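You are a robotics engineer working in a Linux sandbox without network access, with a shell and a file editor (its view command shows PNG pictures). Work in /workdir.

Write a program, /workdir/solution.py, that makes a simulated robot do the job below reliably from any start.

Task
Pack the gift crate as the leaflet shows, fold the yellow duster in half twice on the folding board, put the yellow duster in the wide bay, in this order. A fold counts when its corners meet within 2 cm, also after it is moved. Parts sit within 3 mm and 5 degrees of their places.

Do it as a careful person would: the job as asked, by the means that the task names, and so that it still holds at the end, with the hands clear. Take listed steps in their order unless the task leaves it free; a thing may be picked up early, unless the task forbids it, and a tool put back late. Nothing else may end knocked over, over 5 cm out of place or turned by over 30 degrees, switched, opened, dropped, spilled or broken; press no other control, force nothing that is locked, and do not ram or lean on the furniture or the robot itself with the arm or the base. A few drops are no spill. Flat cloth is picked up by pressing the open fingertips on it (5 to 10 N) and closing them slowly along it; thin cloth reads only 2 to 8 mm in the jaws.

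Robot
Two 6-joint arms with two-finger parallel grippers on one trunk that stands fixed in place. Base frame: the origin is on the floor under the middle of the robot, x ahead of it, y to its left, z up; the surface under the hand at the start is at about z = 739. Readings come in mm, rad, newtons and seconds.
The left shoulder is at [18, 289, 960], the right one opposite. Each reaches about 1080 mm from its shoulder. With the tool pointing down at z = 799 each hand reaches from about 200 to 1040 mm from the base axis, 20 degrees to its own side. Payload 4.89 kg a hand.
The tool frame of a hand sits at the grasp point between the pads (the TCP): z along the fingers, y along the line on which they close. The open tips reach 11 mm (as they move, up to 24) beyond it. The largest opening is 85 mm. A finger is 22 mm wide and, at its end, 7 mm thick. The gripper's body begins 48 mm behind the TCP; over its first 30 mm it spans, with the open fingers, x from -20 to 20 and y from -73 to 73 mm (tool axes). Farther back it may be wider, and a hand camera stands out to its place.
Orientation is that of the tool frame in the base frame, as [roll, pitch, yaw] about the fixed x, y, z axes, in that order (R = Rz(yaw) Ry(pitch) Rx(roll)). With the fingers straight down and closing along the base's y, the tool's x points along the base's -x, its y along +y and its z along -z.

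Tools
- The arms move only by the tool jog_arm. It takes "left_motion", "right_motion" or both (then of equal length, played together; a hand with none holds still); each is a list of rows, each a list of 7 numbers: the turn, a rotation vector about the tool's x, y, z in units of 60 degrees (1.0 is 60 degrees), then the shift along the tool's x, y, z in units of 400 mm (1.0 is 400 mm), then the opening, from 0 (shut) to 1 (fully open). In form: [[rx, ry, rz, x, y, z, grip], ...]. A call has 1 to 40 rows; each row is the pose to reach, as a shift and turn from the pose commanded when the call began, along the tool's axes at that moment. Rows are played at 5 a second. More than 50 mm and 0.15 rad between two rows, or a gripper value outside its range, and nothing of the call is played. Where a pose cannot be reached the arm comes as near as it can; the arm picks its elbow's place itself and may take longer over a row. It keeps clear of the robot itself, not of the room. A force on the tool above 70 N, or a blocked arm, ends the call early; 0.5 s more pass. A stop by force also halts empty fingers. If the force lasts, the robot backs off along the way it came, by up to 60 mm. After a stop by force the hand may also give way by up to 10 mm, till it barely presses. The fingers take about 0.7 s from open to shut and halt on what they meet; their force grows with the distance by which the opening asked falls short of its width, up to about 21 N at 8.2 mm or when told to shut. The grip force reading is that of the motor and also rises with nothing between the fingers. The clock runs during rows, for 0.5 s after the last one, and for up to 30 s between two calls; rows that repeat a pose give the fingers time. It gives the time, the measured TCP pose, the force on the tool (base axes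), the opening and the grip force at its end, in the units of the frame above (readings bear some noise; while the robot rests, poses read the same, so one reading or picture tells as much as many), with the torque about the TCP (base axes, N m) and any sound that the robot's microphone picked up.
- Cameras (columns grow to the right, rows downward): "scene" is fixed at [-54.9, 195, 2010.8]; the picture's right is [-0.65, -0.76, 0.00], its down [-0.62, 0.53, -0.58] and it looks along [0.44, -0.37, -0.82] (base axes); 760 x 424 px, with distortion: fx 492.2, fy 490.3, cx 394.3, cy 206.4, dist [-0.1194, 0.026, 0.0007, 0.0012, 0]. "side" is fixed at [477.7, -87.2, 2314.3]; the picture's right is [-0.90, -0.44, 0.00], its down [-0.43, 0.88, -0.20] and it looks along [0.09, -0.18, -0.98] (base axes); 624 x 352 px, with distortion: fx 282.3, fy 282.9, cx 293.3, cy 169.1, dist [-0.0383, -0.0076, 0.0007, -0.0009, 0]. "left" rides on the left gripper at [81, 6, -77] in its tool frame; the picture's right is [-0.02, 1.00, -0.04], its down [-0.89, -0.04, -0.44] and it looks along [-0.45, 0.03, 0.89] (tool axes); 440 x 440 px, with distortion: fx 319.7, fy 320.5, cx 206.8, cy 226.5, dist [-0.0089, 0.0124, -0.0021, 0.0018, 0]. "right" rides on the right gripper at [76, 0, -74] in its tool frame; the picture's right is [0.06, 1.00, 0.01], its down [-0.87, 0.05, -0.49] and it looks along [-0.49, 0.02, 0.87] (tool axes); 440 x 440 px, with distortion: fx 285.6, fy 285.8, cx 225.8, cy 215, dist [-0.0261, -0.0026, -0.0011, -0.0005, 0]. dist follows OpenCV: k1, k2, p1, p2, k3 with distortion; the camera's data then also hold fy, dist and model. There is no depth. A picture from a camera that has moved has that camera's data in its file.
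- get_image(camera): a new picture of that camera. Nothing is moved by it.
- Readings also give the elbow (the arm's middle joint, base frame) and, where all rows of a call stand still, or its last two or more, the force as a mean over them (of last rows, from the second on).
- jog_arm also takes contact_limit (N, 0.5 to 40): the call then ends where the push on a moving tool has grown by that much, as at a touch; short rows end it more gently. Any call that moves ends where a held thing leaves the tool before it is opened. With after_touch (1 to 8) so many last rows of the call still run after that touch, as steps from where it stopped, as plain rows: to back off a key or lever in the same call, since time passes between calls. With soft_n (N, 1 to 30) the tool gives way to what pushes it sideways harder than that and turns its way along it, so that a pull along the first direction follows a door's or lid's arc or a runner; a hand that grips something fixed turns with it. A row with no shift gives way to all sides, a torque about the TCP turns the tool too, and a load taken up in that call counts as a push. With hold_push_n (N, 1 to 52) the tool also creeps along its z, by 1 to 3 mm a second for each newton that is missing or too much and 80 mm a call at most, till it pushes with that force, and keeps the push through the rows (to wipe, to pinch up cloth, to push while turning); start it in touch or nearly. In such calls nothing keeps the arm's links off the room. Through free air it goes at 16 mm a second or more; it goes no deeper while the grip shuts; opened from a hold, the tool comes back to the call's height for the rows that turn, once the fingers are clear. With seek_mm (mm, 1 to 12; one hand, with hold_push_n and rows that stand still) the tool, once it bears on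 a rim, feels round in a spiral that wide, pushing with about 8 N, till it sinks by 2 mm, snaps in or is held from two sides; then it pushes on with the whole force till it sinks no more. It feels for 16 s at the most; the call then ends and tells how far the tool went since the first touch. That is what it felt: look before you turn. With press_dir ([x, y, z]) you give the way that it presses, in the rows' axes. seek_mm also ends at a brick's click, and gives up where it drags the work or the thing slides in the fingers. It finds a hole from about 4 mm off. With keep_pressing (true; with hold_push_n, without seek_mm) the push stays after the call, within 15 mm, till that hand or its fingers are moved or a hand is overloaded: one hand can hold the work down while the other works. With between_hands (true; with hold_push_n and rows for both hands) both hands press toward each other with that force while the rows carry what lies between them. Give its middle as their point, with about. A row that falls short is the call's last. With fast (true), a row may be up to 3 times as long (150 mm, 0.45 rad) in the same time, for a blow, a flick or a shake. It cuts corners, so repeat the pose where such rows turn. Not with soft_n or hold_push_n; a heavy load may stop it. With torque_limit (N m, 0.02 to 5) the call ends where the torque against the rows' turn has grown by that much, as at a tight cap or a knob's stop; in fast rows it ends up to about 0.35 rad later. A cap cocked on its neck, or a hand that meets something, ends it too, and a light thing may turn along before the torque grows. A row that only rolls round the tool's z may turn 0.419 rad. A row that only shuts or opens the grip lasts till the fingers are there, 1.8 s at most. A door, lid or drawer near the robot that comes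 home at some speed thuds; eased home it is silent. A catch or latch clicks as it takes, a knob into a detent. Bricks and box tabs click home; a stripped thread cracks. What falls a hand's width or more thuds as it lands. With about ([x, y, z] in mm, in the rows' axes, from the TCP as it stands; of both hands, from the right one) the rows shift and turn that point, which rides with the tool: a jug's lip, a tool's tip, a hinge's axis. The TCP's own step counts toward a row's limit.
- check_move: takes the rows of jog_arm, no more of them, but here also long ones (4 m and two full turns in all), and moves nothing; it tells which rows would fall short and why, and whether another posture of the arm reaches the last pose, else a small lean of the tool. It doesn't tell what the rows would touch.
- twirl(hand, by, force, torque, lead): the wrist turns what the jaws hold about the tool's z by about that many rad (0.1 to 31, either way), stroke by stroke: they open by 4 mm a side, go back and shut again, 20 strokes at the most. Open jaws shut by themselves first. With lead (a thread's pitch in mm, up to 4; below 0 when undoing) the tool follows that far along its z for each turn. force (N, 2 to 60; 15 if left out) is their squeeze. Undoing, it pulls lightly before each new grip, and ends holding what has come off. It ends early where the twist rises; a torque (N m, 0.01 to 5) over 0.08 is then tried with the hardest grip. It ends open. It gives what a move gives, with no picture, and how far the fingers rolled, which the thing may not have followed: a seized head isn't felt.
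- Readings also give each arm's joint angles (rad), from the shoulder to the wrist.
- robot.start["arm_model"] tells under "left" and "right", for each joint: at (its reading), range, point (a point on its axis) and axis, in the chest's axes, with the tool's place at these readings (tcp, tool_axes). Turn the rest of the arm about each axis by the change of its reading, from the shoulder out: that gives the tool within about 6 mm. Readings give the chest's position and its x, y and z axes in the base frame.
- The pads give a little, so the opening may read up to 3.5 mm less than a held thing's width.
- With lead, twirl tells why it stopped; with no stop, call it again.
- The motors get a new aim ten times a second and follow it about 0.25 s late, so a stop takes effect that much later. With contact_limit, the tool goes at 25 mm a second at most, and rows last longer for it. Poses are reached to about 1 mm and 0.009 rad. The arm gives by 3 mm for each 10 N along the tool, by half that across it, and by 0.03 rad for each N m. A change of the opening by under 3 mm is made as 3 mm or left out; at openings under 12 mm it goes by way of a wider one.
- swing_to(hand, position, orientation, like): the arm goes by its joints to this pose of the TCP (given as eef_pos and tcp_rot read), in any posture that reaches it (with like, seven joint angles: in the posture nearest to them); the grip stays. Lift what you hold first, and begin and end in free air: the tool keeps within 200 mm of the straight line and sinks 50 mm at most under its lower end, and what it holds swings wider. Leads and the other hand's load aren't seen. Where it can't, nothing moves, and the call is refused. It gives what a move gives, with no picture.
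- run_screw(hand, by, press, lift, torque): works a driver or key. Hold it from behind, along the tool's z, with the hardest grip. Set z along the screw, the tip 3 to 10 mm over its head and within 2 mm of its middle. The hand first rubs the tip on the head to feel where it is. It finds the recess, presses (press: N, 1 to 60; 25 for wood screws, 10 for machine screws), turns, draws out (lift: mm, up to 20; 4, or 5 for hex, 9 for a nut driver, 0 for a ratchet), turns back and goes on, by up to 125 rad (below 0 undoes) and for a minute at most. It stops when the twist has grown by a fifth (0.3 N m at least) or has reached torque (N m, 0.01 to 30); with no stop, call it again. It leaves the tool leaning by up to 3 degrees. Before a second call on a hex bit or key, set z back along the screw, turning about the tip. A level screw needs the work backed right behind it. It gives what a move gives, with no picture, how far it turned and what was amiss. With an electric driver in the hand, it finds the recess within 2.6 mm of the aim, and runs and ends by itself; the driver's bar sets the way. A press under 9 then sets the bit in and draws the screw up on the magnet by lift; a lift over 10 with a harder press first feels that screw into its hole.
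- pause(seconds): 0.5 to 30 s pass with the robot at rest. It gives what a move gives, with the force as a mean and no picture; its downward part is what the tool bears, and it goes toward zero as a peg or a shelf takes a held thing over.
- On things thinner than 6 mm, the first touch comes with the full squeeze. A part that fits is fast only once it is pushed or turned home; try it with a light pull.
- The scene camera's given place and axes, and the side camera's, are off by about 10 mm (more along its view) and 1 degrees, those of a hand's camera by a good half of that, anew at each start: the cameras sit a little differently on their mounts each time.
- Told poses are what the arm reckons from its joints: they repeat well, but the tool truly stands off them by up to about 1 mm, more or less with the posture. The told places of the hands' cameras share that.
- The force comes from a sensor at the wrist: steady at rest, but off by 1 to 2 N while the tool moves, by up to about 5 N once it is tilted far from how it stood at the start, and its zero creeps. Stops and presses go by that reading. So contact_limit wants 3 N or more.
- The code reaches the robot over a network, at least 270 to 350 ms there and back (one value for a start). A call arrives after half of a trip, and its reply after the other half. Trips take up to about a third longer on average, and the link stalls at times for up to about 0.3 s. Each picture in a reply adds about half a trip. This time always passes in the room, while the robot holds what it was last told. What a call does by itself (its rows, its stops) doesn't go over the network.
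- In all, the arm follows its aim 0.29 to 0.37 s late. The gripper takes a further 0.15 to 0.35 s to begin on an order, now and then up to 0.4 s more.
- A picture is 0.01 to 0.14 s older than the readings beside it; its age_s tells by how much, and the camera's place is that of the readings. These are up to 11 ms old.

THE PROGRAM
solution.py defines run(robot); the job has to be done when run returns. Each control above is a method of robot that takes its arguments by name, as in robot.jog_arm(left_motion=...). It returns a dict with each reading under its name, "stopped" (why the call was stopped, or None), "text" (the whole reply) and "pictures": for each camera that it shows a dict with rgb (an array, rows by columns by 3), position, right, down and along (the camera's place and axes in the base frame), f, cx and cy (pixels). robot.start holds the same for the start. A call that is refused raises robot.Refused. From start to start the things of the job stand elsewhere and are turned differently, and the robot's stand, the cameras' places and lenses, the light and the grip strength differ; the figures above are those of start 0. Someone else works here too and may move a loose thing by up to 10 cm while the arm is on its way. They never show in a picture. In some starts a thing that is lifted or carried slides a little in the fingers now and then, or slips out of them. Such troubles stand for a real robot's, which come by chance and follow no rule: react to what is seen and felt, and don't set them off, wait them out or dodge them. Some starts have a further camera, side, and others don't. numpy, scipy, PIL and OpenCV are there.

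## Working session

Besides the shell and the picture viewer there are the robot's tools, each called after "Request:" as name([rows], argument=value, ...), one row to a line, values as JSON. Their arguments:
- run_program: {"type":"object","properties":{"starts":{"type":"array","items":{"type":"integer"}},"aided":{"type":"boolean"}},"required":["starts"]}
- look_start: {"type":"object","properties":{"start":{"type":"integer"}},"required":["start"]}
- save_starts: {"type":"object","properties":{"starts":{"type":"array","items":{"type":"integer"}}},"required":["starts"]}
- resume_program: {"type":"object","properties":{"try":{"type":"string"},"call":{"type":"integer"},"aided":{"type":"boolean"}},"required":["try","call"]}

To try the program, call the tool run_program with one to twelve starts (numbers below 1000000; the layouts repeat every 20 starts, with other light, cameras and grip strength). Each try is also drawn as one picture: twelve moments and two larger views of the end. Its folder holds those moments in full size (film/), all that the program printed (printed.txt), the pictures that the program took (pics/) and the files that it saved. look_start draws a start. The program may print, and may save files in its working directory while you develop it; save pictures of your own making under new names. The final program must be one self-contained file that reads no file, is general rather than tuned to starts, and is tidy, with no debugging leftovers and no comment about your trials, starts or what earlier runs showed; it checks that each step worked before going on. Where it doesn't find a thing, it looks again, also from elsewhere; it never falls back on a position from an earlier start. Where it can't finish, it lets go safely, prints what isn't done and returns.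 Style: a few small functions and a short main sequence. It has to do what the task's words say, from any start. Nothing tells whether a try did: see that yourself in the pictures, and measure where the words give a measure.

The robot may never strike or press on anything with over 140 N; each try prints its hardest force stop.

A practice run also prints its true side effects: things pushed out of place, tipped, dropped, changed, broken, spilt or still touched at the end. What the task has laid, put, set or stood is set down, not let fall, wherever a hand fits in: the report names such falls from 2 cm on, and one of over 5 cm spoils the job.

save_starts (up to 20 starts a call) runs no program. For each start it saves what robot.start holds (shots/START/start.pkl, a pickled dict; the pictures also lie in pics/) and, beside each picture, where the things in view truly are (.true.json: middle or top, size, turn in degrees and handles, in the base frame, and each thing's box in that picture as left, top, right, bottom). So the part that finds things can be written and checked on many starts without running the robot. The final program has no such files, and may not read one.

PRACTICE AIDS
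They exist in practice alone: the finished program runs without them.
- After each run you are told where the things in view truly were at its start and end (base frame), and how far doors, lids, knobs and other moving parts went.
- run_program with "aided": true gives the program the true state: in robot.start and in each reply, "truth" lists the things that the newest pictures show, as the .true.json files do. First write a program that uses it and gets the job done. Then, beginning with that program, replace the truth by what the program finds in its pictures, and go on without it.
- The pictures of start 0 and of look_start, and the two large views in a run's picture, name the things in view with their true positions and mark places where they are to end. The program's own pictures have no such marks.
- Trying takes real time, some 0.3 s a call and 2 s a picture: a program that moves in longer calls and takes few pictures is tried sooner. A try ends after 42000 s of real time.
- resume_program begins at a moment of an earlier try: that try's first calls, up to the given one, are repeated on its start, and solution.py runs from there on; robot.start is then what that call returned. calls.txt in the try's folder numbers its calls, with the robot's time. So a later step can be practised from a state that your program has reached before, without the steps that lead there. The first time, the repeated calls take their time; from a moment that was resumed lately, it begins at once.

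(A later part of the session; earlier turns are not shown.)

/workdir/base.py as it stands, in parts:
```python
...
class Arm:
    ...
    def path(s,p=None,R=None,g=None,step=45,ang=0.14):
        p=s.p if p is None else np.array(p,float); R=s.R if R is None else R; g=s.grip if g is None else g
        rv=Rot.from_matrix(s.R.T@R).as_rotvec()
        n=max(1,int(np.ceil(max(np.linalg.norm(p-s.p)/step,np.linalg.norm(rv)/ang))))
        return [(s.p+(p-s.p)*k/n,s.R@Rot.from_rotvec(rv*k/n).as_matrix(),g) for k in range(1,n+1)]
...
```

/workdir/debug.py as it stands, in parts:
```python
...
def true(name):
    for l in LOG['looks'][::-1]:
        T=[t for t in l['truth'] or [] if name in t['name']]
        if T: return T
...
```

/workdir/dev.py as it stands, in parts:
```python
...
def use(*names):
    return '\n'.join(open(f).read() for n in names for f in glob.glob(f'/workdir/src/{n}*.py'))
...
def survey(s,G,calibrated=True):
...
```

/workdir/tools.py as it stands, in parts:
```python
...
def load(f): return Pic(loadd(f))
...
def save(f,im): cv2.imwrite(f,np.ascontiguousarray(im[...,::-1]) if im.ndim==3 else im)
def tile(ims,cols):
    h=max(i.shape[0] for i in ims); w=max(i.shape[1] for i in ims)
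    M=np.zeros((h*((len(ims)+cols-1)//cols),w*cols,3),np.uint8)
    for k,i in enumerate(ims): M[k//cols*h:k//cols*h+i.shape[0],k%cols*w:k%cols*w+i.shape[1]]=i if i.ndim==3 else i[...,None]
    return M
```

```bash
cd /workdir && cat src/g_clothsee.py src/h_cloth.py debug.py ex10.py
```

```text
# ---------------------------------------------------------------- seeing the duster

FIRM_HALF = BOARD_HALF - 13  # a fingertip chatters on the board's very edge
FAR_LEFT, NEAR_LEFT, NEAR_RIGHT, FAR_RIGHT = range(4)
OUTWARD = np.array([heading(angle * DEG)[:2] for angle in (55, 130, 238, -22)])


class Cloth:
    """The duster's outline from above, in table axes, with its four outermost tips and the tightest box round it."""

    def __init__(self, picture, table, hidden=()):
        points = sheet(np.arange(-260, 260), np.arange(-260, 300), BOARD_TOP + 3)
        tone, clear = picture.sample(table(points))
        red, blue = np.moveaxis(chroma(cv2.GaussianBlur(tone, (0, 0), 1) - picture.owner.grey), -1, 0)
        yellow = clear & (red > 0.02) & (blue < -0.25)
        for box in hidden:
            yellow &= ~box.hides(table(points), picture.pose.p)
        labels, count = ndimage.label(ndimage.binary_opening(yellow, iterations=2))
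        on_board = np.abs(points[..., :2]).max(-1) < BOARD_HALF
        sizes = ndimage.sum(on_board, labels, np.arange(1, count + 1))
        if not count or sizes.max() < 3000:
            raise Failed("the duster is not to be seen on the folding board")
        self.mask = ndimage.binary_fill_holes(labels == 1 + sizes.argmax())
        self.points, self.depth = points[..., :2], ndimage.distance_transform_edt(self.mask)
        self.area = self.mask.sum()
        trace = max(cv2.findContours(np.uint8(self.mask), cv2.RETR_EXTERNAL, cv2.CHAIN_APPROX_NONE)[0], key=len)
        self.outline = ndimage.gaussian_filter1d(self.points[trace[:, 0, 1], trace[:, 0, 0]], 2, axis=0, mode="wrap")
        jut = self.outline - (np.roll(self.outline, 20, 0) + np.roll(self.outline, -20, 0)) / 2
        self.corners = self.outline[((self.outline + 1.5 * jut) @ OUTWARD.T).argmax(0)]
        middle, size, angle = cv2.minAreaRect(np.float32(self.outline))
        self.middle, self.yaw = np.array(middle), 10 + wrap(angle - 10, 90)
        self.size = np.roll(size, round((angle - self.yaw) / 90))
        self.fill = self.area / self.size.prod()

    def foothold(self, target, yaw=0, bite=0, margin=9):
        """The place nearest to the target where both fingertips stand well on the cloth and on the board."""
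        firm = (self.depth >= margin) & (np.abs(self.points).max(-1) < FIRM_HALF)
        finger = np.round(heading((yaw + 90) * DEG)[:2] * bite / 2).astype(int)
        places = self.points[firm & np.roll(firm, finger, (0, 1)) & np.roll(firm, -finger, (0, 1))]
        return places[np.linalg.norm(places - target, axis=1).argmin()]

    def midline(self, shift, inset):
        """The far and the near end of the line that halves the cloth, moved to the left by shift."""
        line = level([*self.middle, 0], self.yaw * DEG)(lattice(np.arange(-135, 135), [shift], [0]))[:, :2]
        depth = ndimage.map_coordinates(self.depth, (line - self.points[0, 0]).T, order=1)
        return line[(depth >= inset) & (np.abs(line).max(1) < FIRM_HALF - 4)][[-1, 0]]


# ---------------------------------------------------------------- spreading and folding the duster

SPREAD = level([-6, -5, 0], 9 * DEG)(rectangle(127, 127, 0))[:, :2]  # where its corners go, in table axes
BITE = 44.0
PINCH_PITCH = 25  # an upright hand chatters when it presses close to its own shoulder


def see_duster(bench):
    bench.park(bench.right)
    return Cloth(bench.view(bench.left, [0, 0, 0], 400, 0, 0), bench.table, [bench.crate.bulk()])


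def fingertips(bench, arm, place, height, yaw, roll=0.0, pitch=PINCH_PITCH):
    """The pose with the shut fingertips this high over a place on the board; angles in degrees, in table axes."""
    pitch = -arm.side * pitch
    pose = bench.table @ tool([*place, BOARD_TOP + height], yaw * DEG, pitch * DEG)
    pose = Pose(pose.p, turn(bench.table.R @ heading(yaw * DEG) * roll * DEG) @ pose.R)
    return pose + -pose.R @ [np.clip(pitch / 2, -8, 8), 0, tip_reach(0)]


def press(grips, push):
    """Set the fingertips down and load them to about this many newtons."""
    move({arm: [pose + 8 * UP] * 3 for arm, pose in grips.items()}, step=20)
    free = {arm: arm.force[2] for arm in grips}
    goals = {arm: pose + UP * (tip_reach(arm.opening) - tip_reach(0) + 1 - 0.25 * push) for arm, pose in grips.items()}
    for _ in range(6):
        move({arm: [pose] * 3 for arm, pose in goals.items()}, step=5)
        lack = {arm: push - (arm.force[2] - free[arm]) for arm in grips}
        if max(map(abs, lack.values())) < 1.5 + 0.12 * push:
            break
        goals = {arm: arm.pose + -UP * np.clip(0.33 * lack[arm], -4, 5) for arm in grips}


def slide_fingers(arms, opening):
    """Open or shut the fingers slowly, with their tips staying at one height."""
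    start = next(iter(arms)).opening
    widths = np.linspace(start, opening, 1 + int(np.ceil(abs(opening - start) / 8)))[1:]
    play({arm: [arm.pose @ Pose([0, 0, tip_reach(start) - tip_reach(w)]) for w in widths] for arm in arms}, widths)


def pinch(grips, push):
    """Press the open fingertips on the cloth and shut them along it. Tells whether each hand got some."""
    press(grips, push)
    legs("pressed", grips)
    slide_fingers(grips, 0)
    legs("shut", grips)
    move({arm: [arm.pose + UP * (10 + 0.33 * push)] for arm in grips}, step=8)
    return all(arm.width > 0.4 for arm in grips)


def let_go(arms, opening):
    move({arm: [arm.pose] for arm in arms}, opening)
    move({arm: [arm.pose @ Pose([0, 0, -20])] for arm in arms}, step=10)
    move({arm: [arm.pose, arm.pose @ Pose([0, 0, -50])] for arm in arms}, opening + 25, step=15)


def within_reach(arm, pose, axis=None):
    """The pose, leant about its fingertips toward the arm's shoulder as far as is needed to get there."""
    tip = pose([0, 0, tip_reach(0)])
    axis = unit(np.cross(tip - arm.base, UP)) if axis is None else axis
    for angle in np.arange(0, 56) * DEG:
        lean = turn(axis * angle)
        leant = Pose(tip + lean @ (pose.p - tip), lean @ pose.R)
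        if arm.reaches(leant):
            return leant
    raise Failed(f"the duster lies out of the {arm.name} hand's reach")


def approach(bench, arm, pose, opening):
    way = bench.route(arm, arm.pose, pose, 115 if bench.parked(arm) else 30)
    if way is None or arm.move(*way, opening=opening, step=BRISK + 0.01):
        raise Failed(f"the {arm.name} hand does not get to the duster")


def take(bench, places, yaw, push, bite=BITE, pitch=PINCH_PITCH):
    """Pinch the duster with one hand or both."""
    grips = {arm: fingertips(bench, arm, place, 0, yaw, 0, pitch) for arm, place in places.items()}
    grips = {arm: within_reach(arm, pose + 40 * UP, -pose.R[:, 1]) + -40 * UP for arm, pose in grips.items()}
    for arm, pose in grips.items():
        approach(bench, arm, pose + 40 * UP, bite)
    held = pinch(grips, push)
    note("take", push, [(*p.round().astype(int).tolist(), a.width) for a, p in places.items()])
    return held


def carry(bench, offsets, *stages, step=20, **options):
    """Move the hands as one through stages of place, height, yaw and more; offsets are theirs from that place."""
    def pose(arm, place, height, yaw, *more):
        place = place + turn(UP * yaw * DEG)[:2, :2] @ offsets[arm]
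        return within_reach(arm, fingertips(bench, arm, place, height, yaw, *more))

    return move({arm: [pose(arm, *stage) for stage in stages] for arm in offsets}, step=step, **options)


def drag(bench, cloth, tip, goal):
    """Put a fingertip on a tip of the cloth and slide that to the goal."""
    arm, place = bench.left, cloth.foothold(tip)
    end = np.clip(goal - np.linalg.norm(place - tip) * unit(goal - SPREAD.mean(0)), -FIRM_HALF, FIRM_HALF)
    approach(bench, arm, fingertips(bench, arm, place + 22 * unit(cloth.middle - tip), 38, 0), 0)
    press({arm: fingertips(bench, arm, place, 0, 0)}, 6)
    arm.move(arm.pose + bench.table.R @ [*(end - place), 0], step=12)
    note("drag", place, end.round(), arm.force)
    arm.move(arm.pose + 40 * UP, step=20)


def is_flat(cloth):
    return cloth.size.min() > max(0.95 * cloth.size.max(), 235) and cloth.fill > 0.84


def spread(bench):
    cloth = see_duster(bench)
    for _ in range(3):
        for which in (FAR_LEFT, FAR_RIGHT, NEAR_LEFT, NEAR_RIGHT):
            if np.linalg.norm(cloth.corners[which] - SPREAD[which]) > 10:
                drag(bench, cloth, cloth.corners[which], SPREAD[which])
                cloth = see_duster(bench)
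        if is_flat(cloth):
            return cloth
    raise Failed("the duster does not come to lie flat")


def first_fold(bench, cloth, push, roll):
    far, near = cloth.midline(0, 13)
    middle, half = (far + near) / 2, np.linalg.norm(far - near) / 2
    if take(bench, {bench.left: far, bench.right: near}, cloth.yaw, push):
        hands = {arm: [arm.side * half, 0] for arm in bench.arms}
        carry(bench, hands, (middle, 150, cloth.yaw), ([30, 0], 150, 90, -roll, 0), ([30, 0], 150, 90, -roll, 0))
        legs("hang1", hands)
        carry(bench, hands, ([25, 0], 118, 90, -roll, 0), ([-25, 0], 88, 90, -roll, 0), ([-80, 0], 42, 90, -roll, 0), ([-125, 0], 10, 90, -roll, 0), step=12)
        note("laid1", *gaps())
    let_go(bench.arms, 24)


def second_fold(bench, cloth, push, bite, roll):
    middle, hands = cloth.midline(0, 10).mean(0), {bench.left: [0, 0]}
    if take(bench, {bench.left: middle + [8, 0]}, cloth.yaw, push, bite):
        carry(bench, hands, (middle, 150, cloth.yaw), ([-65, 90], 150, 0, roll), ([-65, 90], 150, 0, roll))
        legs("hang2", hands)
        carry(bench, hands, ([-65, 80], 112, 0, roll), ([-65, 10], 78, 0, roll), ([-65, -50], 38, 0, roll), ([-65, -90], 12, 0, roll), step=12)
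        note("laid2", *gaps())
    let_go(hands, 28)

# ---- development hooks
import json as _json, sys as _sys
np.set_printoptions(precision=2,suppress=True,linewidth=200)
LOG={'looks':[],'notes':[]}; STATE={}
def note(*a):
    b=STATE.get('bench'); t=max(x.reply['t'] for x in b.arms) if b else 0
    open('notes.txt','a').write(f'{t:.0f} '+' '.join(str(x) for x in a).replace('array','').replace('np.float64','')+'\n')
def _look(self):
    r=self.robot.get_image(camera=self.name); f=_sys._getframe(1); names=[]
    while f and len(names)<5: names.append(f.f_code.co_name); f=f.f_back
    b=STATE.get('bench')
    LOG['looks'].append({'arm':self.name,'width':self.width,'by':names,'tag':STATE.get('tag'),'truth':r.get('truth'),'t':self.reply['t'],
        'err':[self.mount_error.p.tolist(),self.mount_error.R.tolist()],'grey':list(map(float,self.grey)),'mount':[self.mount.p.tolist(),self.mount.R.tolist()],
        'table':[*b.table.p,b.table.yaw] if b and b.table else None})
    _json.dump(LOG,open('log.json','w'))
    return Picture(r['pictures'][self.name],self)
Arm.look=_look
_init=Bench.__init__
def _i(self,robot): _init(self,robot); STATE['bench']=self
Bench.__init__=_i
_play=play
def play(paths,opening=None,**o):
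    s=_play(paths,opening,**o)
    for a,p in paths.items():
        e=a.pose.p-p[-1].p
        if (s and 'changed by' not in s) or (not s and np.linalg.norm(e)>7 and 'hold_push_n' not in o): note('!!',a.name,s,e,_sys._getframe(2).f_code.co_name,_sys._getframe(3).f_code.co_name)
    t=next(iter(paths)).reply['text']
    for l in t.split('\n'):
        if 'sound' in l or 'heard' in l or (s=='the arm fell short' and not l.startswith(('left_','right_','chest','t:','stops'))): note('>>',l[:260])
    return s
def true(name):
    for l in LOG['looks'][::-1]:
        T=[t for t in l['truth'] or [] if name in t['name']]
        if T: return T
def quick(robot):
    import pickle
    d=robot.get_image(camera='left')['pictures']['left']; q=pickle.load(open('/workdir/cal/quick.pkl','rb'))[round(d['f'],1),round(d['cx'],1)]
    class Rb:
        start=pickle.load(open(f'/workdir/shots/{q["s"]}/start.pkl','rb'))
        def __getattr__(s,n): return getattr(robot,n)
    b=Bench(Rb()); r=robot.pause(seconds=.5); b.table=level(q['table'][:3],q['table'][3]); STATE['s']=q['s']; STATE['T']=q['T']
    for a in b.arms: a.read(r); a.opening=min(a.width,85); a.mount_error=Pose(*q['err'][a.name]); a.grey=q['grey'][a.name]
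    c=[t for t in q['T'] if 'crate' in t['name']][0]; s=c['size'][0]/176; F=level([*c['centre'][:2],b.table.p[2]],(c['yaw']+90)*DEG)
    class C:
        bulk=lambda _:Box(F,[-158*s,-95*s,0],[158*s,95*s,50*s]); bay=lambda _:F@Pose([-56*s,0,5.5*s])
    b.crate=C(); return b
def corners():
    b=STATE['bench']; T=[t for t in max((a.reply for a in b.arms),key=lambda r:r['t']).get('truth') or [] if 'duster' in t['name']] or true('duster')
    return b.table.local(T[0]['own_corners'])
def snap(*arms):
    for a in arms: a.look()
    note('snap',corners().round().astype(int).tolist(),[a.width for a in arms])
def gaps():
    c=corners(); return [int(np.linalg.norm(c[i]-c[j])) for i,j in((0,1),(2,3),(1,2),(3,0),(0,2),(1,3))],c.round().astype(int).tolist()
def legs(t,arms):
    b=STATE['bench']; c=corners(); out=[]
    for a in arms:
        p=b.table.local(a.pose([0,0,24])); d=np.linalg.norm(c-p,axis=1); i=sorted(np.argsort(d)[:4//len(arms)]); out+=[a.name[0],{int(k):int(round(d[k])) for k in i},a.width,'F',int(a.force[2])]
    note(t,*out,*([c.round().astype(int).tolist()] if 'hang' in t else []))
_see=see_duster
def see_duster(b):
    c=_see(b); note('  see',true('duster')[0]['lies_open'],c.size.round(),round(c.fill,2),round(c.yaw)); return c

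def run(robot):
    b=quick(robot); L,R=b.arms; s=STATE['s']
    c=spread(b); note('FLAT',*gaps())
    first_fold(b,c,22,22); c=see_duster(b); note('FOLD1',*gaps())
    second_fold(b,c,28,(56,76)[s%2],25); c=see_duster(b); note('FOLD2',*gaps())
```

```bash
cd /workdir && cat src/b_calib.py src/c_vision.py dev.py tools.py ex6.py
```

```text
# ---------------------------------------------------------------- hand-eye calibration

def features(picture):
    grey = cv2.cvtColor(picture.rgb, cv2.COLOR_RGB2GRAY)
    grey = np.uint8(255 * (grey / 255) ** 0.7)
    sift = cv2.SIFT_create(1500, 3, 0.008, 8, 1.6, True)
    points, marks = sift.detectAndCompute(grey, None)
    return picture.sights([p.pt for p in points]), np.sqrt(marks / marks.sum(1, keepdims=True))


def ray_gap(origin_a, ray_a, origin_b, ray_b):
    """How far two rays pass each other, and how far along each of them."""
    normal = np.cross(ray_a, ray_b)
    square = np.maximum((normal ** 2).sum(-1), 1e-9)
    between = origin_b - origin_a
    return ((between * normal).sum(-1) / np.sqrt(square),
            (np.cross(between, ray_b) * normal).sum(-1) / square,
            (np.cross(between, ray_a) * normal).sum(-1) / square)


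def matched_sights(a, b, found):
    (sights_a, marks_a), (sights_b, marks_b) = found[a], found[b]
    alike = marks_a @ marks_b.T
    i = np.arange(len(alike))
    j = alike.argmax(1)
    second = np.partition(alike, -2, axis=1)[:, -2]
    gap, far_a, far_b = ray_gap(a.pose.p, sights_a @ a.pose.R.T, b.pose.p, sights_b[j] @ b.pose.R.T)
    good = (alike.argmax(0)[j] == i) & (1 - alike[i, j] < 0.75 * (1 - second)) & (np.abs(gap) < 25)
    good &= (np.minimum(far_a, far_b) > 160) & (np.maximum(far_a, far_b) < 800)
    return sights_a[good], sights_b[j[good]], np.hypot(far_a, far_b)[good]


def calibrate(arms, pictures):
    """Correct the cameras' mounts so that lines of sight to the same features meet."""
    found = {picture: features(picture) for picture in pictures}
    pairs = [(a, b, *matched_sights(a, b, found)) for a, b in itertools.combinations(pictures, 2)
             if np.linalg.norm(a.told.p - b.told.p) > 60]
    pairs = [pair for pair in pairs if len(pair[2]) >= 8]

    def gaps(x):
        for arm, error in zip(arms, x.reshape(-1, 6)):
            arm.mount_error = Pose(error[:3], turn(error[3:] / 500))
        poses = {picture: picture.pose for picture in pictures}
        return np.concatenate([ray_gap(poses[a].p, sa @ poses[a].R.T, poses[b].p, sb @ poses[b].R.T)[0] * 400 / far
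                               for a, b, sa, sb, far in pairs] + [x / 10])

    x = np.zeros(6 * len(arms))
    for spread in (5, 2, 0.7):
        x = least_squares(gaps, x, loss="cauchy", f_scale=spread, max_nfev=25).x
    return np.abs(gaps(x))


# ---------------------------------------------------------------- edges

def chroma(tone):
    """Red and blue against green."""
    return tone[..., ::2] - tone[..., 1:2]


def pieces(corners, length=12.0, closed=False):
    """A polyline as short segments."""
    corners = np.array(list(corners) + list(corners[:1] if closed else []), float)
    cuts = [np.linspace(a, b, 1 + max(1, round(np.linalg.norm(b - a) / length))) for a, b in zip(corners, corners[1:])]
    return np.concatenate([np.stack([cut[:-1], cut[1:]], 1) for cut in cuts])


def rectangle(half_x, half_y, z):
    return np.array([[half_x, half_y, z], [-half_x, half_y, z], [-half_x, -half_y, z], [half_x, -half_y, z]], float)


def nearest_edges(picture, segments, reach):
    """Per segment: the edge point seen beside it, the image normal, its strength, and whether it is in view."""
    ends = picture.pixels(segments)
    middle, along = ends.mean(1), ends[:, 1] - ends[:, 0]
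    normal = unit(along[:, ::-1] * [1, -1])
    across = np.arange(-reach - 1, reach + 1.25, 0.5)
    grid = (middle[:, None, None] + np.linspace(-0.35, 0.35, 5)[:, None, None] * along[:, None, None]
            + across[:, None] * normal[:, None, None])
    tone, clear = picture.at(grid.reshape(len(ends), -1, 2))
    profile = np.exp(tone).reshape(len(ends), 5, -1, 3).mean(1)
    slope = np.linalg.norm((profile[:, 2:] - profile[:, :-2]) / profile.mean(1, keepdims=True), axis=-1)
    before, here, after = slope[:, :-2], slope[:, 1:-1], slope[:, 2:]
    peaks = here * (here >= before) * (here > after)
    best = np.arange(len(ends)), (np.sqrt(peaks) * np.exp(-0.7 * (across[2:-2] / reach) ** 2)).argmax(1)
    shift = across[2:-2][best[1]] + 0.25 * np.clip((after - before) / (2 * here - before - after + 1e-9), -1, 1)[best]
    return middle + shift[:, None] * normal, normal, peaks[best], clear.all(1)


def fit_edges(pictures, edges, x, spread, reaches=(5, 3, 2), solids=()):
    """Adjust x till the segments edges(x, eye) lie on the pictures' edges.

    Returns x and the share of the visible segments that found an edge.
    """
    guess = x = np.array(x, float)
    eyes = [picture.pose.p for picture in pictures]
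    for reach in reaches:
        found = []
        for picture, eye in zip(pictures, eyes):
            segments = edges(x, eye)
            point, normal, strength, seen = nearest_edges(picture, segments, reach)
            for solid in solids:
                seen &= ~solid.hides(segments.mean(1), eye)
            found.append((picture, eye, seen, point[seen], normal[seen], strength[seen]))
        weight = np.clip((np.concatenate([f[-1] for f in found]) - 0.02) / 0.06, 0, 1)

        def misses(x):
            return np.concatenate([((picture.pixels(edges(x, eye)[seen]).mean(1) - point) * normal).sum(1)
                                   for picture, eye, seen, point, normal, _ in found])

        for _ in range(3):
            miss = misses(x)
            slopes = np.column_stack([(misses(x + step) - miss) * 100 for step in np.diag(spread) / 100])
            trust = weight / (1 + (miss / (0.3 * reach)) ** 2)
            x = x - spread * np.linalg.solve(slopes.T * trust @ slopes + np.eye(len(x)),
                                             slopes.T @ (trust * miss) + (x - guess) / spread)
    return x, (weight * (np.abs(misses(x)) < 1)).sum() / max(len(weight), 8)


# ---------------------------------------------------------------- the table

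BOARD_HALF, BOARD_TOP = 160.0, 5.0


def spot_board(pictures, z):
    """The table's frame under the middle of the green folding board, roughly, and how clearly it shows."""
    best = (0.0, None)
    for yaw in np.arange(-30, 31, 2) * DEG:
        frame = level([550, 250, z + BOARD_TOP], yaw)
        points = frame(sheet(np.arange(-480, 480, 4), np.arange(-680, 680, 4)))
        score = np.zeros((4,) + points.shape[:2])
        for picture in pictures:
            tone, clear = picture.sample(points)
            green = np.where(clear, -chroma(tone)[..., 0], np.nan)
            for k, (axis, sign) in enumerate(itertools.product((0, 1), (1, -1))):
                step = np.roll(green, 38 * sign, axis) - np.roll(green, 42 * sign, axis)
                step = ndimage.uniform_filter1d(np.clip(np.nan_to_num(step) / 0.15, -1, 1), 80, 1 - axis)
                score[k] = np.maximum(score[k], step)
        cell = np.unravel_index(score.mean(0).argmax(), score.shape[1:])
        if score.mean(0)[cell] > best[0]:
            best = score.mean(0)[cell], level(points[cell] - BOARD_TOP * UP, yaw)
    return best[1], best[0]


def fit_board(pictures, table):
    outline = pieces(rectangle(BOARD_HALF, BOARD_HALF, BOARD_TOP), 16, closed=True)
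    outward = np.cross(unit(outline[:, 1] - outline[:, 0]), UP)

    def edges(x, eye):
        facing = outward @ table.local(eye) > BOARD_HALF
        return level(x[:3], x[3])(outline - BOARD_TOP * UP * facing[:, None, None])

    x, share = fit_edges(pictures, edges, [*table.p, table.yaw], [10, 10, 10, 0.05], (8, 5, 3, 2))
    return level(x[:3], x[3]), share


def table_grey(pictures, table):
    """The colour of the bare table beside the board, as these pictures show it."""
    points = table(sheet(np.arange(170, 200, 4), np.arange(-400, 150, 4)))
    return np.median(np.vstack([tone[clear] for tone, clear in (p.sample(points) for p in pictures)]), axis=0)
import glob,json,pickle,sys,time
from tools import loadd,save,tile,get,grid
def use(*names):
    return '\n'.join(open(f).read() for n in names for f in glob.glob(f'/workdir/src/{n}*.py'))
class Owner:
    def __init__(s,name,Pose,np): s.name=name; s.mount_error=Pose(np.zeros(3))
def surveys():
    return {int(d.split('start')[1].split('/')[0]):d.rsplit('/',1)[0] for d in sorted(glob.glob('/workdir/runs/*/survey.json'))}
def survey(s,G,calibrated=True):
    import numpy as np,os
    d=surveys()[s]; J=json.load(open(d+'/survey.json'))
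    class Rb: start=pickle.load(open(f'/workdir/shots/{s}/start.pkl','rb'))
    arms={n:G['Arm'](Rb,n) for n in('left','right')}
    fs=[f for f in sorted(glob.glob(d+'/pics/*.png')) if '/000_' not in f]; pics=[]
    for f,tag in zip(fs,J['log']):
        n=f.split('_')[-1][:-4]; p=pic(G,f,arms[n]); p.tag=tag; p.arm=n; p.file=f; pics.append(p)
    c=f'/workdir/cal/{s}.pkl'
    if calibrated and os.path.exists(c):
        for n,(p,R) in pickle.load(open(c,'rb')).items(): arms[n].mount_error=G['Pose'](p,R)
    T=J['truth']; b=get(T,'folding')[0]
    return arms,pics,T,G['level'](np.add(b['top'],[0,0,-5]),np.radians(b['yaw']+90))
def pic(G,f,arm,width=85):
    d=loadd(f); arm.width=width; arm.pose=G['Picture'](d).told@arm.mount.inverse()
    return G['Picture'](d,arm)
def draw(p,segs,sc=2,col=(0,255,255),im=None):
    import cv2,numpy as np
    if im is None:
        im=cv2.resize(p.rgb,None,fx=sc,fy=sc,interpolation=cv2.INTER_CUBIC)
        cv2.drawContours(im,cv2.findContours(cv2.resize(p.clear,None,fx=sc,fy=sc).astype('u1'),1,1)[0],-1,(255,0,255),1)
    if len(segs):
        for a,b in ((p.pixels(np.array(segs))+.5)*sc-.5): cv2.line(im,tuple((a*16).astype(int)),tuple((b*16).astype(int)),col,1,cv2.LINE_AA,4)
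    return im
def clothim(G,p,table,c=None,marks=(),half=200,txt=''):
    import cv2,numpy as np
    t,ok=p.sample(table(G['sheet'](np.arange(half,-half,-1),np.arange(half,-half,-1),8))); im=np.exp(t)-12; im=np.uint8(np.clip(im*235/np.percentile(im[...,0],98),0,255))
    f=lambda q:(int(half-q[1]),int(half-q[0]))
    if c is not None:
        cv2.polylines(im,[np.array([f(q) for q in c.outline])],True,(0,255,255))
        for q in c.corners: cv2.circle(im,f(q),6,(0,0,255),2)
    for k,q in enumerate(marks): cv2.circle(im,f(q),3,(255,0,0),-1); cv2.putText(im,str(k),(f(q)[0]+5,f(q)[1]),0,.5,(255,0,0))
    cv2.putText(im,txt,(2,16),0,.6,(255,255,255),2)
    return im
def looks(G,d):
    import numpy as np
    J=json.load(open(d+'/log.json')); fs=[f for f in sorted(glob.glob(d+'/pics/*.png'),key=lambda f:int(f.split('/')[-1].split('_')[0])) if '/000_' not in f and f.split('_')[-1] in('left.png','right.png')][-len(J['looks']):]
    for f,l in zip(fs,J['looks']):
        o=Owner(l['arm'],G['Pose'],np); o.mount_error=G['Pose'](l['err'][0],np.array(l['err'][1])); o.mount=G['Pose'](l['mount'][0],np.array(l['mount'][1])); o.grey=np.array(l['grey'])
        p=pic(G,f,o,l['width']); p.file=f; yield p,l
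import json,glob,pickle,numpy as np,cv2
np.set_printoptions(precision=2,suppress=True,linewidth=200)
class Pic:
    def __init__(s,d):
        s.d=d; s.rgb=np.asarray(d['rgb']); s.c=np.array(d['position'],float)
        R=np.array([d['right'],d['down'],d['along']],float); u,_,v=np.linalg.svd(R); s.R=u@v
        s.K=np.array([[d['f'],0,d['cx']],[0,d.get('fy',d['f']),d['cy']],[0,0,1.]]); s.dist=np.array(d.get('dist',np.zeros(5)),float)
    def proj(s,P):
        q=(np.asarray(P,float)-s.c)@s.R.T; z=np.maximum(q[...,2],1e-3); x=np.clip(q[...,0]/z,-1.5,1.5); y=np.clip(q[...,1]/z,-1.5,1.5)
        k1,k2,p1,p2,k3=s.dist; r=x*x+y*y; f=1+k1*r+k2*r*r
        return np.stack([s.K[0,0]*(x*f+2*p1*x*y+p2*(r+2*x*x))+s.K[0,2], s.K[1,1]*(y*f+p1*(r+2*y*y)+2*p2*x*y)+s.K[1,2]],-1)
    def ray(s,uv):
        uv=np.asarray(uv,float); n=cv2.undistortPoints(uv.reshape(-1,1,2),s.K,s.dist).reshape(uv.shape)
        return np.concatenate([n,np.ones(n.shape[:-1]+(1,))],-1)@s.R
    def at(s,uv,z):
        r=s.ray(uv); return s.c+r*((z-s.c[2])/r[...,2:3])
    def sample(s,P):
        uv=s.proj(P).astype(np.float32); return cv2.remap(s.rgb,uv[...,0],uv[...,1],cv2.INTER_CUBIC)
def loadd(f):
    d=json.load(open(f[:-4]+'.json')); d['rgb']=cv2.imread(f)[...,::-1].copy(); return d
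def load(f): return Pic(loadd(f))
def truth(s):
    T={}
    for f in glob.glob(f'shots/{s}/pics/*.true.json'):
        for t in json.load(open(f))['things']: T[(t['name'],tuple(t.get('centre',t.get('top'))))]=t
    return list(T.values())
def get(T,n): return [t for t in T if n in t['name']]
def grid(o,a,xr,yr,z,res=1):
    x,y=np.meshgrid(np.arange(xr[1],xr[0],-res),np.arange(yr[1],yr[0],-res),indexing='ij')
    return np.stack([o[0]+x*np.cos(a)-y*np.sin(a),o[1]+x*np.sin(a)+y*np.cos(a),np.full(x.shape,float(z))],-1)
def save(f,im): cv2.imwrite(f,np.ascontiguousarray(im[...,::-1]) if im.ndim==3 else im)
def tile(ims,cols):
    h=max(i.shape[0] for i in ims); w=max(i.shape[1] for i in ims)
    M=np.zeros((h*((len(ims)+cols-1)//cols),w*cols,3),np.uint8)
    for k,i in enumerate(ims): M[k//cols*h:k//cols*h+i.shape[0],k%cols*w:k%cols*w+i.shape[1]]=i if i.ndim==3 else i[...,None]
    return M

def run(robot):
    b=Bench(robot); L,R=b.arms; pics=find_table(b); b.park(R); own={}
    for arm in b.arms:
        STATE['tag']='cal'; own[arm]=circle_crate(b,arm); pics+=own[arm]
        STATE['tag']='leaf'; pics+=b.views(arm,[300,-440,95],[(260,-arm.side*20,45)])
        STATE['tag']='rack'; pics+=b.views(arm,RACK_AREA,[(260,0,35),(260,-arm.side*45,20),(300,0,5)])
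        if arm is L: b.park(L)
    STATE['tag']='goods'; pics+=b.views(R,GOODS_AREA,[(350,0,0),(350,60,20),(350,-60,20),(350,0,25)])+b.views(R,[130,-610,35],[(350,-30,35),(350,0,45)])
    truth={t['name']+str(t.get('centre') if 'duster' not in t['name'] else ''):t for l in LOG['looks'] for t in l['truth']}
    calibrate(b.arms,pics); b.table=fit_board(pics[:9],b.table)[0]; L.grey=table_grey(own[L],b.table)
    truth.setdefault('folding boardNone',{'name':'folding board','top':list(b.table.p+5*UP),'yaw':b.table.yaw/DEG-90})
    _json.dump({'log':[l['tag'] or 'board' for l in LOG['looks']],'truth':list(truth.values())},open('survey.json','w'))
    STATE['tag']='cloth'; c=true('crate')[0]; y=(c['yaw']+90)*DEG; s=c['size'][0]/176; F=level([*c['centre'][:2],b.table.p[2]],y)
    class C:
        bulk=lambda _:Box(F,[-158*s,-95*s,0],[158*s,95*s,50*s]); bay=lambda _:F@Pose([-56*s,0,5.5*s])
    b.crate=C(); k=int(abs(robot.start['left_eef_pos'][0])*10); VARIANT.update(f1=k%2,carry=k//2%2); note(VARIANT)
    fold_duster(b)
```

```bash
cd /workdir && cat t_cal.py t_quick.py t_cloth.py t_pick.py last.sh; python3 -c "
import json
T=json.load(open('shots/0/pics/000_scene.true.json')) if __import__('os').path.exists('shots/0/pics/000_scene.true.json') else None
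print(json.dumps(T)[:3500])"; ls shots/0 shots/0/*
```

```text
from dev import *
exec(use('a_','b_'))
for s in map(int,sys.argv[1:]):
    arms,pics,T,table=survey(s,globals(),False); A=list(arms.values())
    def show(tag,g): print(s,tag,len(g),(g<1).sum(),round(np.median(g),2),*[np.r_[a.mount.R@a.mount_error.p,turn_vector(a.mount_error.R)/DEG] for a in A])
    def reset():
        for a in A: a.mount_error=Pose(np.zeros(3))
    for tag,sub in (('cal ',[p for p in pics if p.tag in('cal','crate')]),('even',pics[::2]),('odd ',pics[1::2]),('all ',pics)):
        reset(); t=time.time(); show(tag,calibrate(A,sub))
    print(time.time()-t)
    pickle.dump({a.name:(a.mount_error.p,a.mount_error.R) for a in A},open(f'cal/{s}.pkl','wb'))
    reset()
    for a in A: g=calibrate([a],[p for p in pics if p.owner is a])
    show('solo',g)
from dev import *
exec(use('a_','b_','c_'))
Q={}
for s in sorted(surveys()):
    arms,pics,T,table=survey(s,globals()); st=pickle.load(open(f'shots/{s}/start.pkl','rb'))
    Q[round(st['pictures']['left']['f'],1),round(st['pictures']['left']['cx'],1)]=dict(s=s,T=T,table=[*table.p,table.yaw],
       err={n:(a.mount_error.p,a.mount_error.R) for n,a in arms.items()},grey={n:table_grey([p for p in pics if p.arm==n and p.tag in('cal','crate')],table) for n in arms})
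pickle.dump(Q,open('cal/quick.pkl','wb')); print(sorted(q['s'] for q in Q.values()))
from dev import *
exec(use('a_','b_','c_','g_'))
rows=[]; sc=float(sys.argv[1]); last=int(sys.argv[2])
for d in sys.argv[3:]:
    s=d.split('start')[1]; ims=[]
    for p,l in looks(globals(),d):
        if not any('duster' in n for n in l['by']): continue
        table=level(l['table'][:3],l['table'][3]); T=get(l['truth'] or [],'duster'); C=table.local(T[0]['own_corners']) if T else np.zeros((0,3)); op=T[0]['lies_open'] if T else ''
        if l['width']<50: ims.append(p.rgb[::-1,::-1][20:420,20:420])
        elif 'see_duster' not in l['by']: o=np.array([-60,-285,0]); ims.append(cv2.resize(clothim(globals(),p,table@Pose(o),None,C-o,140,txt=f'bay {op}'),(400,400)))
        else:
            try: c=Cloth(p,table,[Box(table,[-300,-500,0],[300,-175,50])])
            except Failed: c=None
            ims.append(clothim(globals(),p,table,c,C,txt=f'{s} t{l["t"]:.0f} {op} {c.area//100 if c else 0}'))
    rows+=ims[-last:]
save('v/a.png',cv2.resize(tile(rows,min(len(rows),int(1600/400/sc))),None,fx=sc,fy=sc,interpolation=cv2.INTER_AREA))
from dev import *
exec(use('a_','b_','c_','g_'))
# t_pick.py SCALE dir:t,t,t dir:t ...
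sc=float(sys.argv[1]); ims=[]
for a in sys.argv[2:]:
    d,ts=a.split(':'); ts=[int(t) for t in ts.split(',')]
    for p,l in looks(globals(),'runs/'+d):
        if round(l['t']) in ts:
            table=level(l['table'][:3],l['table'][3]); T=get(l['truth'] or [],'duster'); C=table.local(T[0]['own_corners'])
            ims.append(clothim(globals(),p,table,None,C,txt=f'{d} t{l["t"]:.0f} {T[0]["lies_open"]}')); print(d,round(l['t']),C.round().astype(int).tolist())
save('v/a.png',cv2.resize(tile(ims,min(len(ims),int(1600/400/sc))),None,fx=sc,fy=sc,interpolation=cv2.INTER_AREA))
d=$(ls -d runs/* | tail -1); echo $d; cut -c1-200 $d/notes.txt; python3 t_snap.py ${1:-.6} $d
{"time_s": 0.0, "things": [{"name": "long pale divider", "centre": [762.0, -275.0, 763.0], "size": [165.0, 5.0, 39.0], "yaw": -96.0, "tilt": 0, "foot_top_z": [744.0, 782.0], "box": [322, 187, 368, 217]}, {"name": "short dark divider", "centre": [695.0, -268.0, 763.0], "size": [123.0, 5.0, 39.0], "yaw": -96.0, "tilt": 0, "foot_top_z": [744.0, 782.0], "box": [339, 204, 374, 230]}, {"name": "long pale divider", "centre": [797.0, -271.0, 763.0], "size": [165.0, 5.0, 39.0], "yaw": -97.0, "tilt": 0, "foot_top_z": [744.0, 782.0], "box": [315, 181, 361, 212]}, {"name": "short dark divider", "centre": [727.0, -279.0, 763.0], "size": [123.0, 5.0, 39.0], "yaw": -98.0, "tilt": 0, "foot_top_z": [744.0, 782.0], "box": [335, 196, 370, 220]}, {"name": "name board", "centre": [661.0, -264.0, 763.0], "size": [165.0, 5.0, 39.0], "yaw": -96.0, "tilt": 0, "foot_top_z": [744.0, 782.0], "box": [339, 208, 385, 241]}, {"name": "feed bottle", "centre": [501.0, -171.0, 782.0], "size": [37.0, 37.0, 87.0], "yaw": 104.0, "tilt": 0, "foot_top_z": [739.0, 826.0], "box": [364, 263, 379, 287]}, {"name": "twine spool", "centre": [476.0, -328.0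, 770.0], "size": [42.0, 42.0, 63.0], "yaw": -69.0, "tilt": 0, "foot_top_z": [739.0, 802.0], "box": [411, 239, 426, 262]}, {"name": "oil bottle", "centre": [625.0, -371.0, 782.0], "size": [37.0, 37.0, 87.0], "yaw": 167.0, "tilt": 0, "foot_top_z": [739.0, 826.0], "box": [391, 202, 403, 222]}, {"name": "seedling pot", "centre": [588.0, -196.0, 770.0], "size": [45.0, 45.0, 62.0], "yaw": 156.0, "tilt": 0, "foot_top_z": [739.0, 801.0], "box": [349, 238, 367, 263]}, {"name": "wax jar", "centre": [718.0, -384.0, 769.0], "size": [44.0, 44.0, 61.0], "yaw": -3.0, "tilt": 0, "foot_top_z": [739.0, 800.0], "box": [374, 181, 388, 203]}, {"name": "seedling pot", "centre": [526.0, -274.0, 770.0], "size": [45.0, 45.0, 62.0], "yaw": 149.0, "tilt": 0, "foot_top_z": [739.0, 801.0], "box": [384, 237, 402, 261]}, {"name": "yellow duster", "centre": [656.0, 206.0, 759.0], "corners": [[746.0, 212.0, 750.0], [726.0, 296.0, 768.0], [583.0, 259.0, 744.0], [574.0, 132.0, 750.0]], "top_z": 791.0, "own_corners": [[726.0, 296.0, 768.0], [745.0, 225.0, 744.0], [578.0, 151.0, 744.0], [647.0, 267.0, 749.0]], "lies_open": 0.32, "box": [190, 297, 271, 352]}, {"name": "folding board", "top": [682.0, 247.0, 744.0], "size": [320.0, 320.0], "yaw": -96.0}, {"name": "wide bay", "top": [579.0, -21.0, 744.0], "size": [160.0, 161.0], "yaw": -107.0}, {"name": "gift crate", "centre": [634.0, -38.0, 762.0], "size": [176.0, 302.0, 47.0], "yaw": -107.0, "tilt": 0, "foot_top_z": [739.0, 785.0], "box": [264, 219, 354, 332]}]}
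shots/0/start.pkl

shots/0:
pics
start.pkl

shots/0/pics:
000_left.json
000_left.png
000_left.true.json
000_right.json
000_right.png
000_right.true.json
000_scene.json
000_scene.png
000_scene.true.json
000_side.json
000_side.png
000_side.true.json
```

```bash
cd /workdir && cat > t_x.py <<'E'
from dev import *
exec(use('a_','b_','c_'))
for s in range(15):
    arms,pics,T,table=survey(s,globals())
    print(s,' '.join(p.tag[:4]+p.arm[0].upper() for p in pics))
arms,pics,T,table=survey(4,globals())
save('v/a.png',cv2.resize(tile([p.rgb[::-1,::-1] for p in pics],7),None,fx=.55,fy=.55,interpolation=cv2.INTER_AREA))
E
python3 t_x.py
```

```text
0 boarL boarL calL calL calL calL calL calL cratL leafL rackL rackL calR calR calR calR calR calR cratR leafR rackR rackR goodR goodR goodR goodR goodR goodR
1 boarL boarL calL calL calL calL calL calL cratL leafL rackL rackL calR calR calR calR calR calR cratR leafR rackR rackR rackR goodR goodR goodR goodR goodR goodR
2 boarL boarL calL calL calL calL calL calL cratL leafL rackL rackL rackL calR calR calR calR calR calR cratR leafR rackR rackR rackR goodR goodR goodR goodR goodR goodR
3 boarL boarL calL calL calL calL calL calL cratL leafL rackL rackL rackL calR calR calR calR calR calR cratR leafR rackR rackR goodR goodR goodR goodR goodR goodR
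4 boarL boarL calL calL calL calL calL calL cratL leafL rackL rackL rackL calR calR calR calR calR calR cratR leafR rackR rackR rackR goodR goodR goodR goodR goodR goodR
5 boarL boarL calL calL calL calL calL calL cratL leafL rackL rackL rackL calR calR calR calR calR calR cratR leafR rackR rackR rackR goodR goodR goodR goodR goodR goodR
6 boarL boarL calL calL calL calL calL calL cratL leafL rackL rackL calR calR calR calR calR calR cratR leafR rackR rackR goodR goodR goodR goodR goodR goodR
7 boarL boarL calL calL calL calL calL calL cratL leafL rackL rackL calR calR calR calR calR calR cratR leafR rackR rackR rackR goodR goodR goodR goodR goodR goodR
8 boarL boarL calL calL calL calL calL calL cratL leafL rackL rackL rackL calR calR calR calR calR calR cratR leafR rackR rackR goodR goodR goodR goodR goodR goodR
9 boarL boarL calL calL calL calL calL calL cratL leafL rackL rackL rackL calR calR calR calR calR cratR leafR rackR rackR rackR goodR goodR goodR goodR goodR goodR
10 boarL calL calL calL calL calL calL calL leafL rackL rackL rackL calR calR calR calR calR calR calR leafR rackR rackR rackR goodR goodR goodR goodR goodR goodR
11 boarL boarL calL calL calL calL calL calL cratL leafL rackL rackL calR calR calR calR calR calR cratR leafR rackR rackR rackR goodR goodR goodR goodR goodR goodR
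12 boarL calL calL calL calL calL calL calL leafL rackL rackL rackL calR calR calR calR calR calR calR leafR rackR rackR rackR goodR goodR goodR goodR goodR goodR
13 boarL calL calL calL calL calL calL calL leafL rackL rackL rackL calR calR calR calR calR leafR rackR rackR rackR goodR goodR goodR goodR goodR goodR
14 boarL calL calL calL calL calL calL calL leafL rackL rackL rackL calR calR calR calR calR calR calR leafR rackR rackR rackR goodR goodR goodR goodR goodR goodR
```

View /workdir/v/a.png

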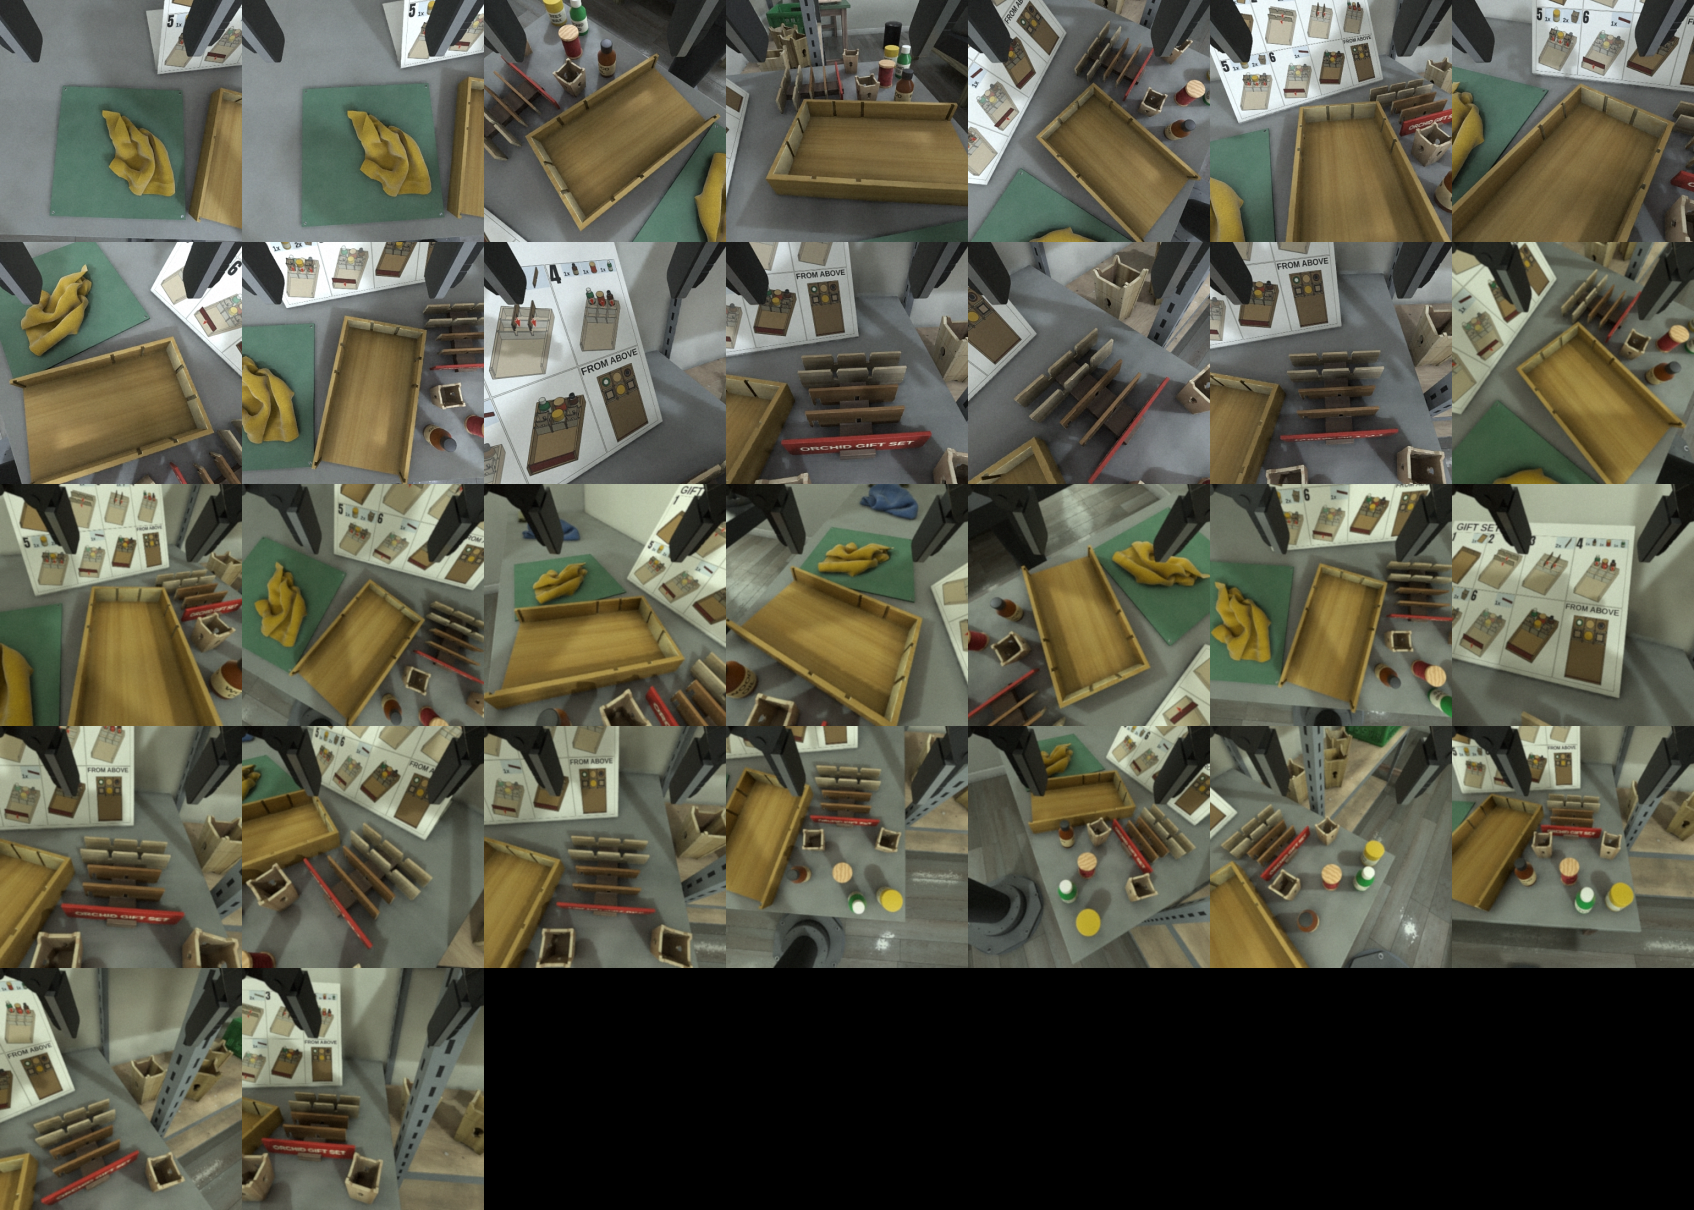

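```bash
cd /workdir && cat > t_x.py <<'E'
from dev import *
exec(use('a_','b_','c_'))
ims=[]; ref=None
sift=cv2.SIFT_create(3000,3,.01)
def feat(im):
    g=cv2.resize(cv2.cvtColor(im,cv2.COLOR_RGB2GRAY),None,fx=2,fy=2); k,d=sift.detectAndCompute(g,None); return np.float32([x.pt for x in k])/2,d
P={s:survey(s,globals())[1] for s in range(15)}
ref=[p for p in P[4] if p.tag=='leaf'][1].rgb[::-1,::-1].copy(); kr,dr=feat(ref)
for s in range(15):
    best=None
    for p in P[s]:
        if p.tag!='leaf': continue
        im=p.rgb[::-1,::-1].copy(); k,d=feat(im); m=[a for a,b in cv2.BFMatcher().knnMatch(d,dr,k=2) if a.distance<.85*b.distance]
        H,inl=cv2.findHomography(k[[a.queryIdx for a in m]],kr[[a.trainIdx for a in m]],cv2.RANSAC,2)
        if best is None or inl.sum()>best[0]: best=inl.sum(),H,im
    A=np.array([[2.,0,-2*140],[0,2,-2*85],[0,0,1]])
    w=cv2.warpPerspective(best[2],A@best[1],(340,560),flags=cv2.INTER_CUBIC); cv2.putText(w,str(s),(5,550),0,1,(255,0,0),2); ims.append(w)
save('v/a.png',cv2.resize(tile(ims,8),None,fx=.7,fy=.7,interpolation=cv2.INTER_AREA))
E
python3 t_x.py
```

```text
(no output)
```

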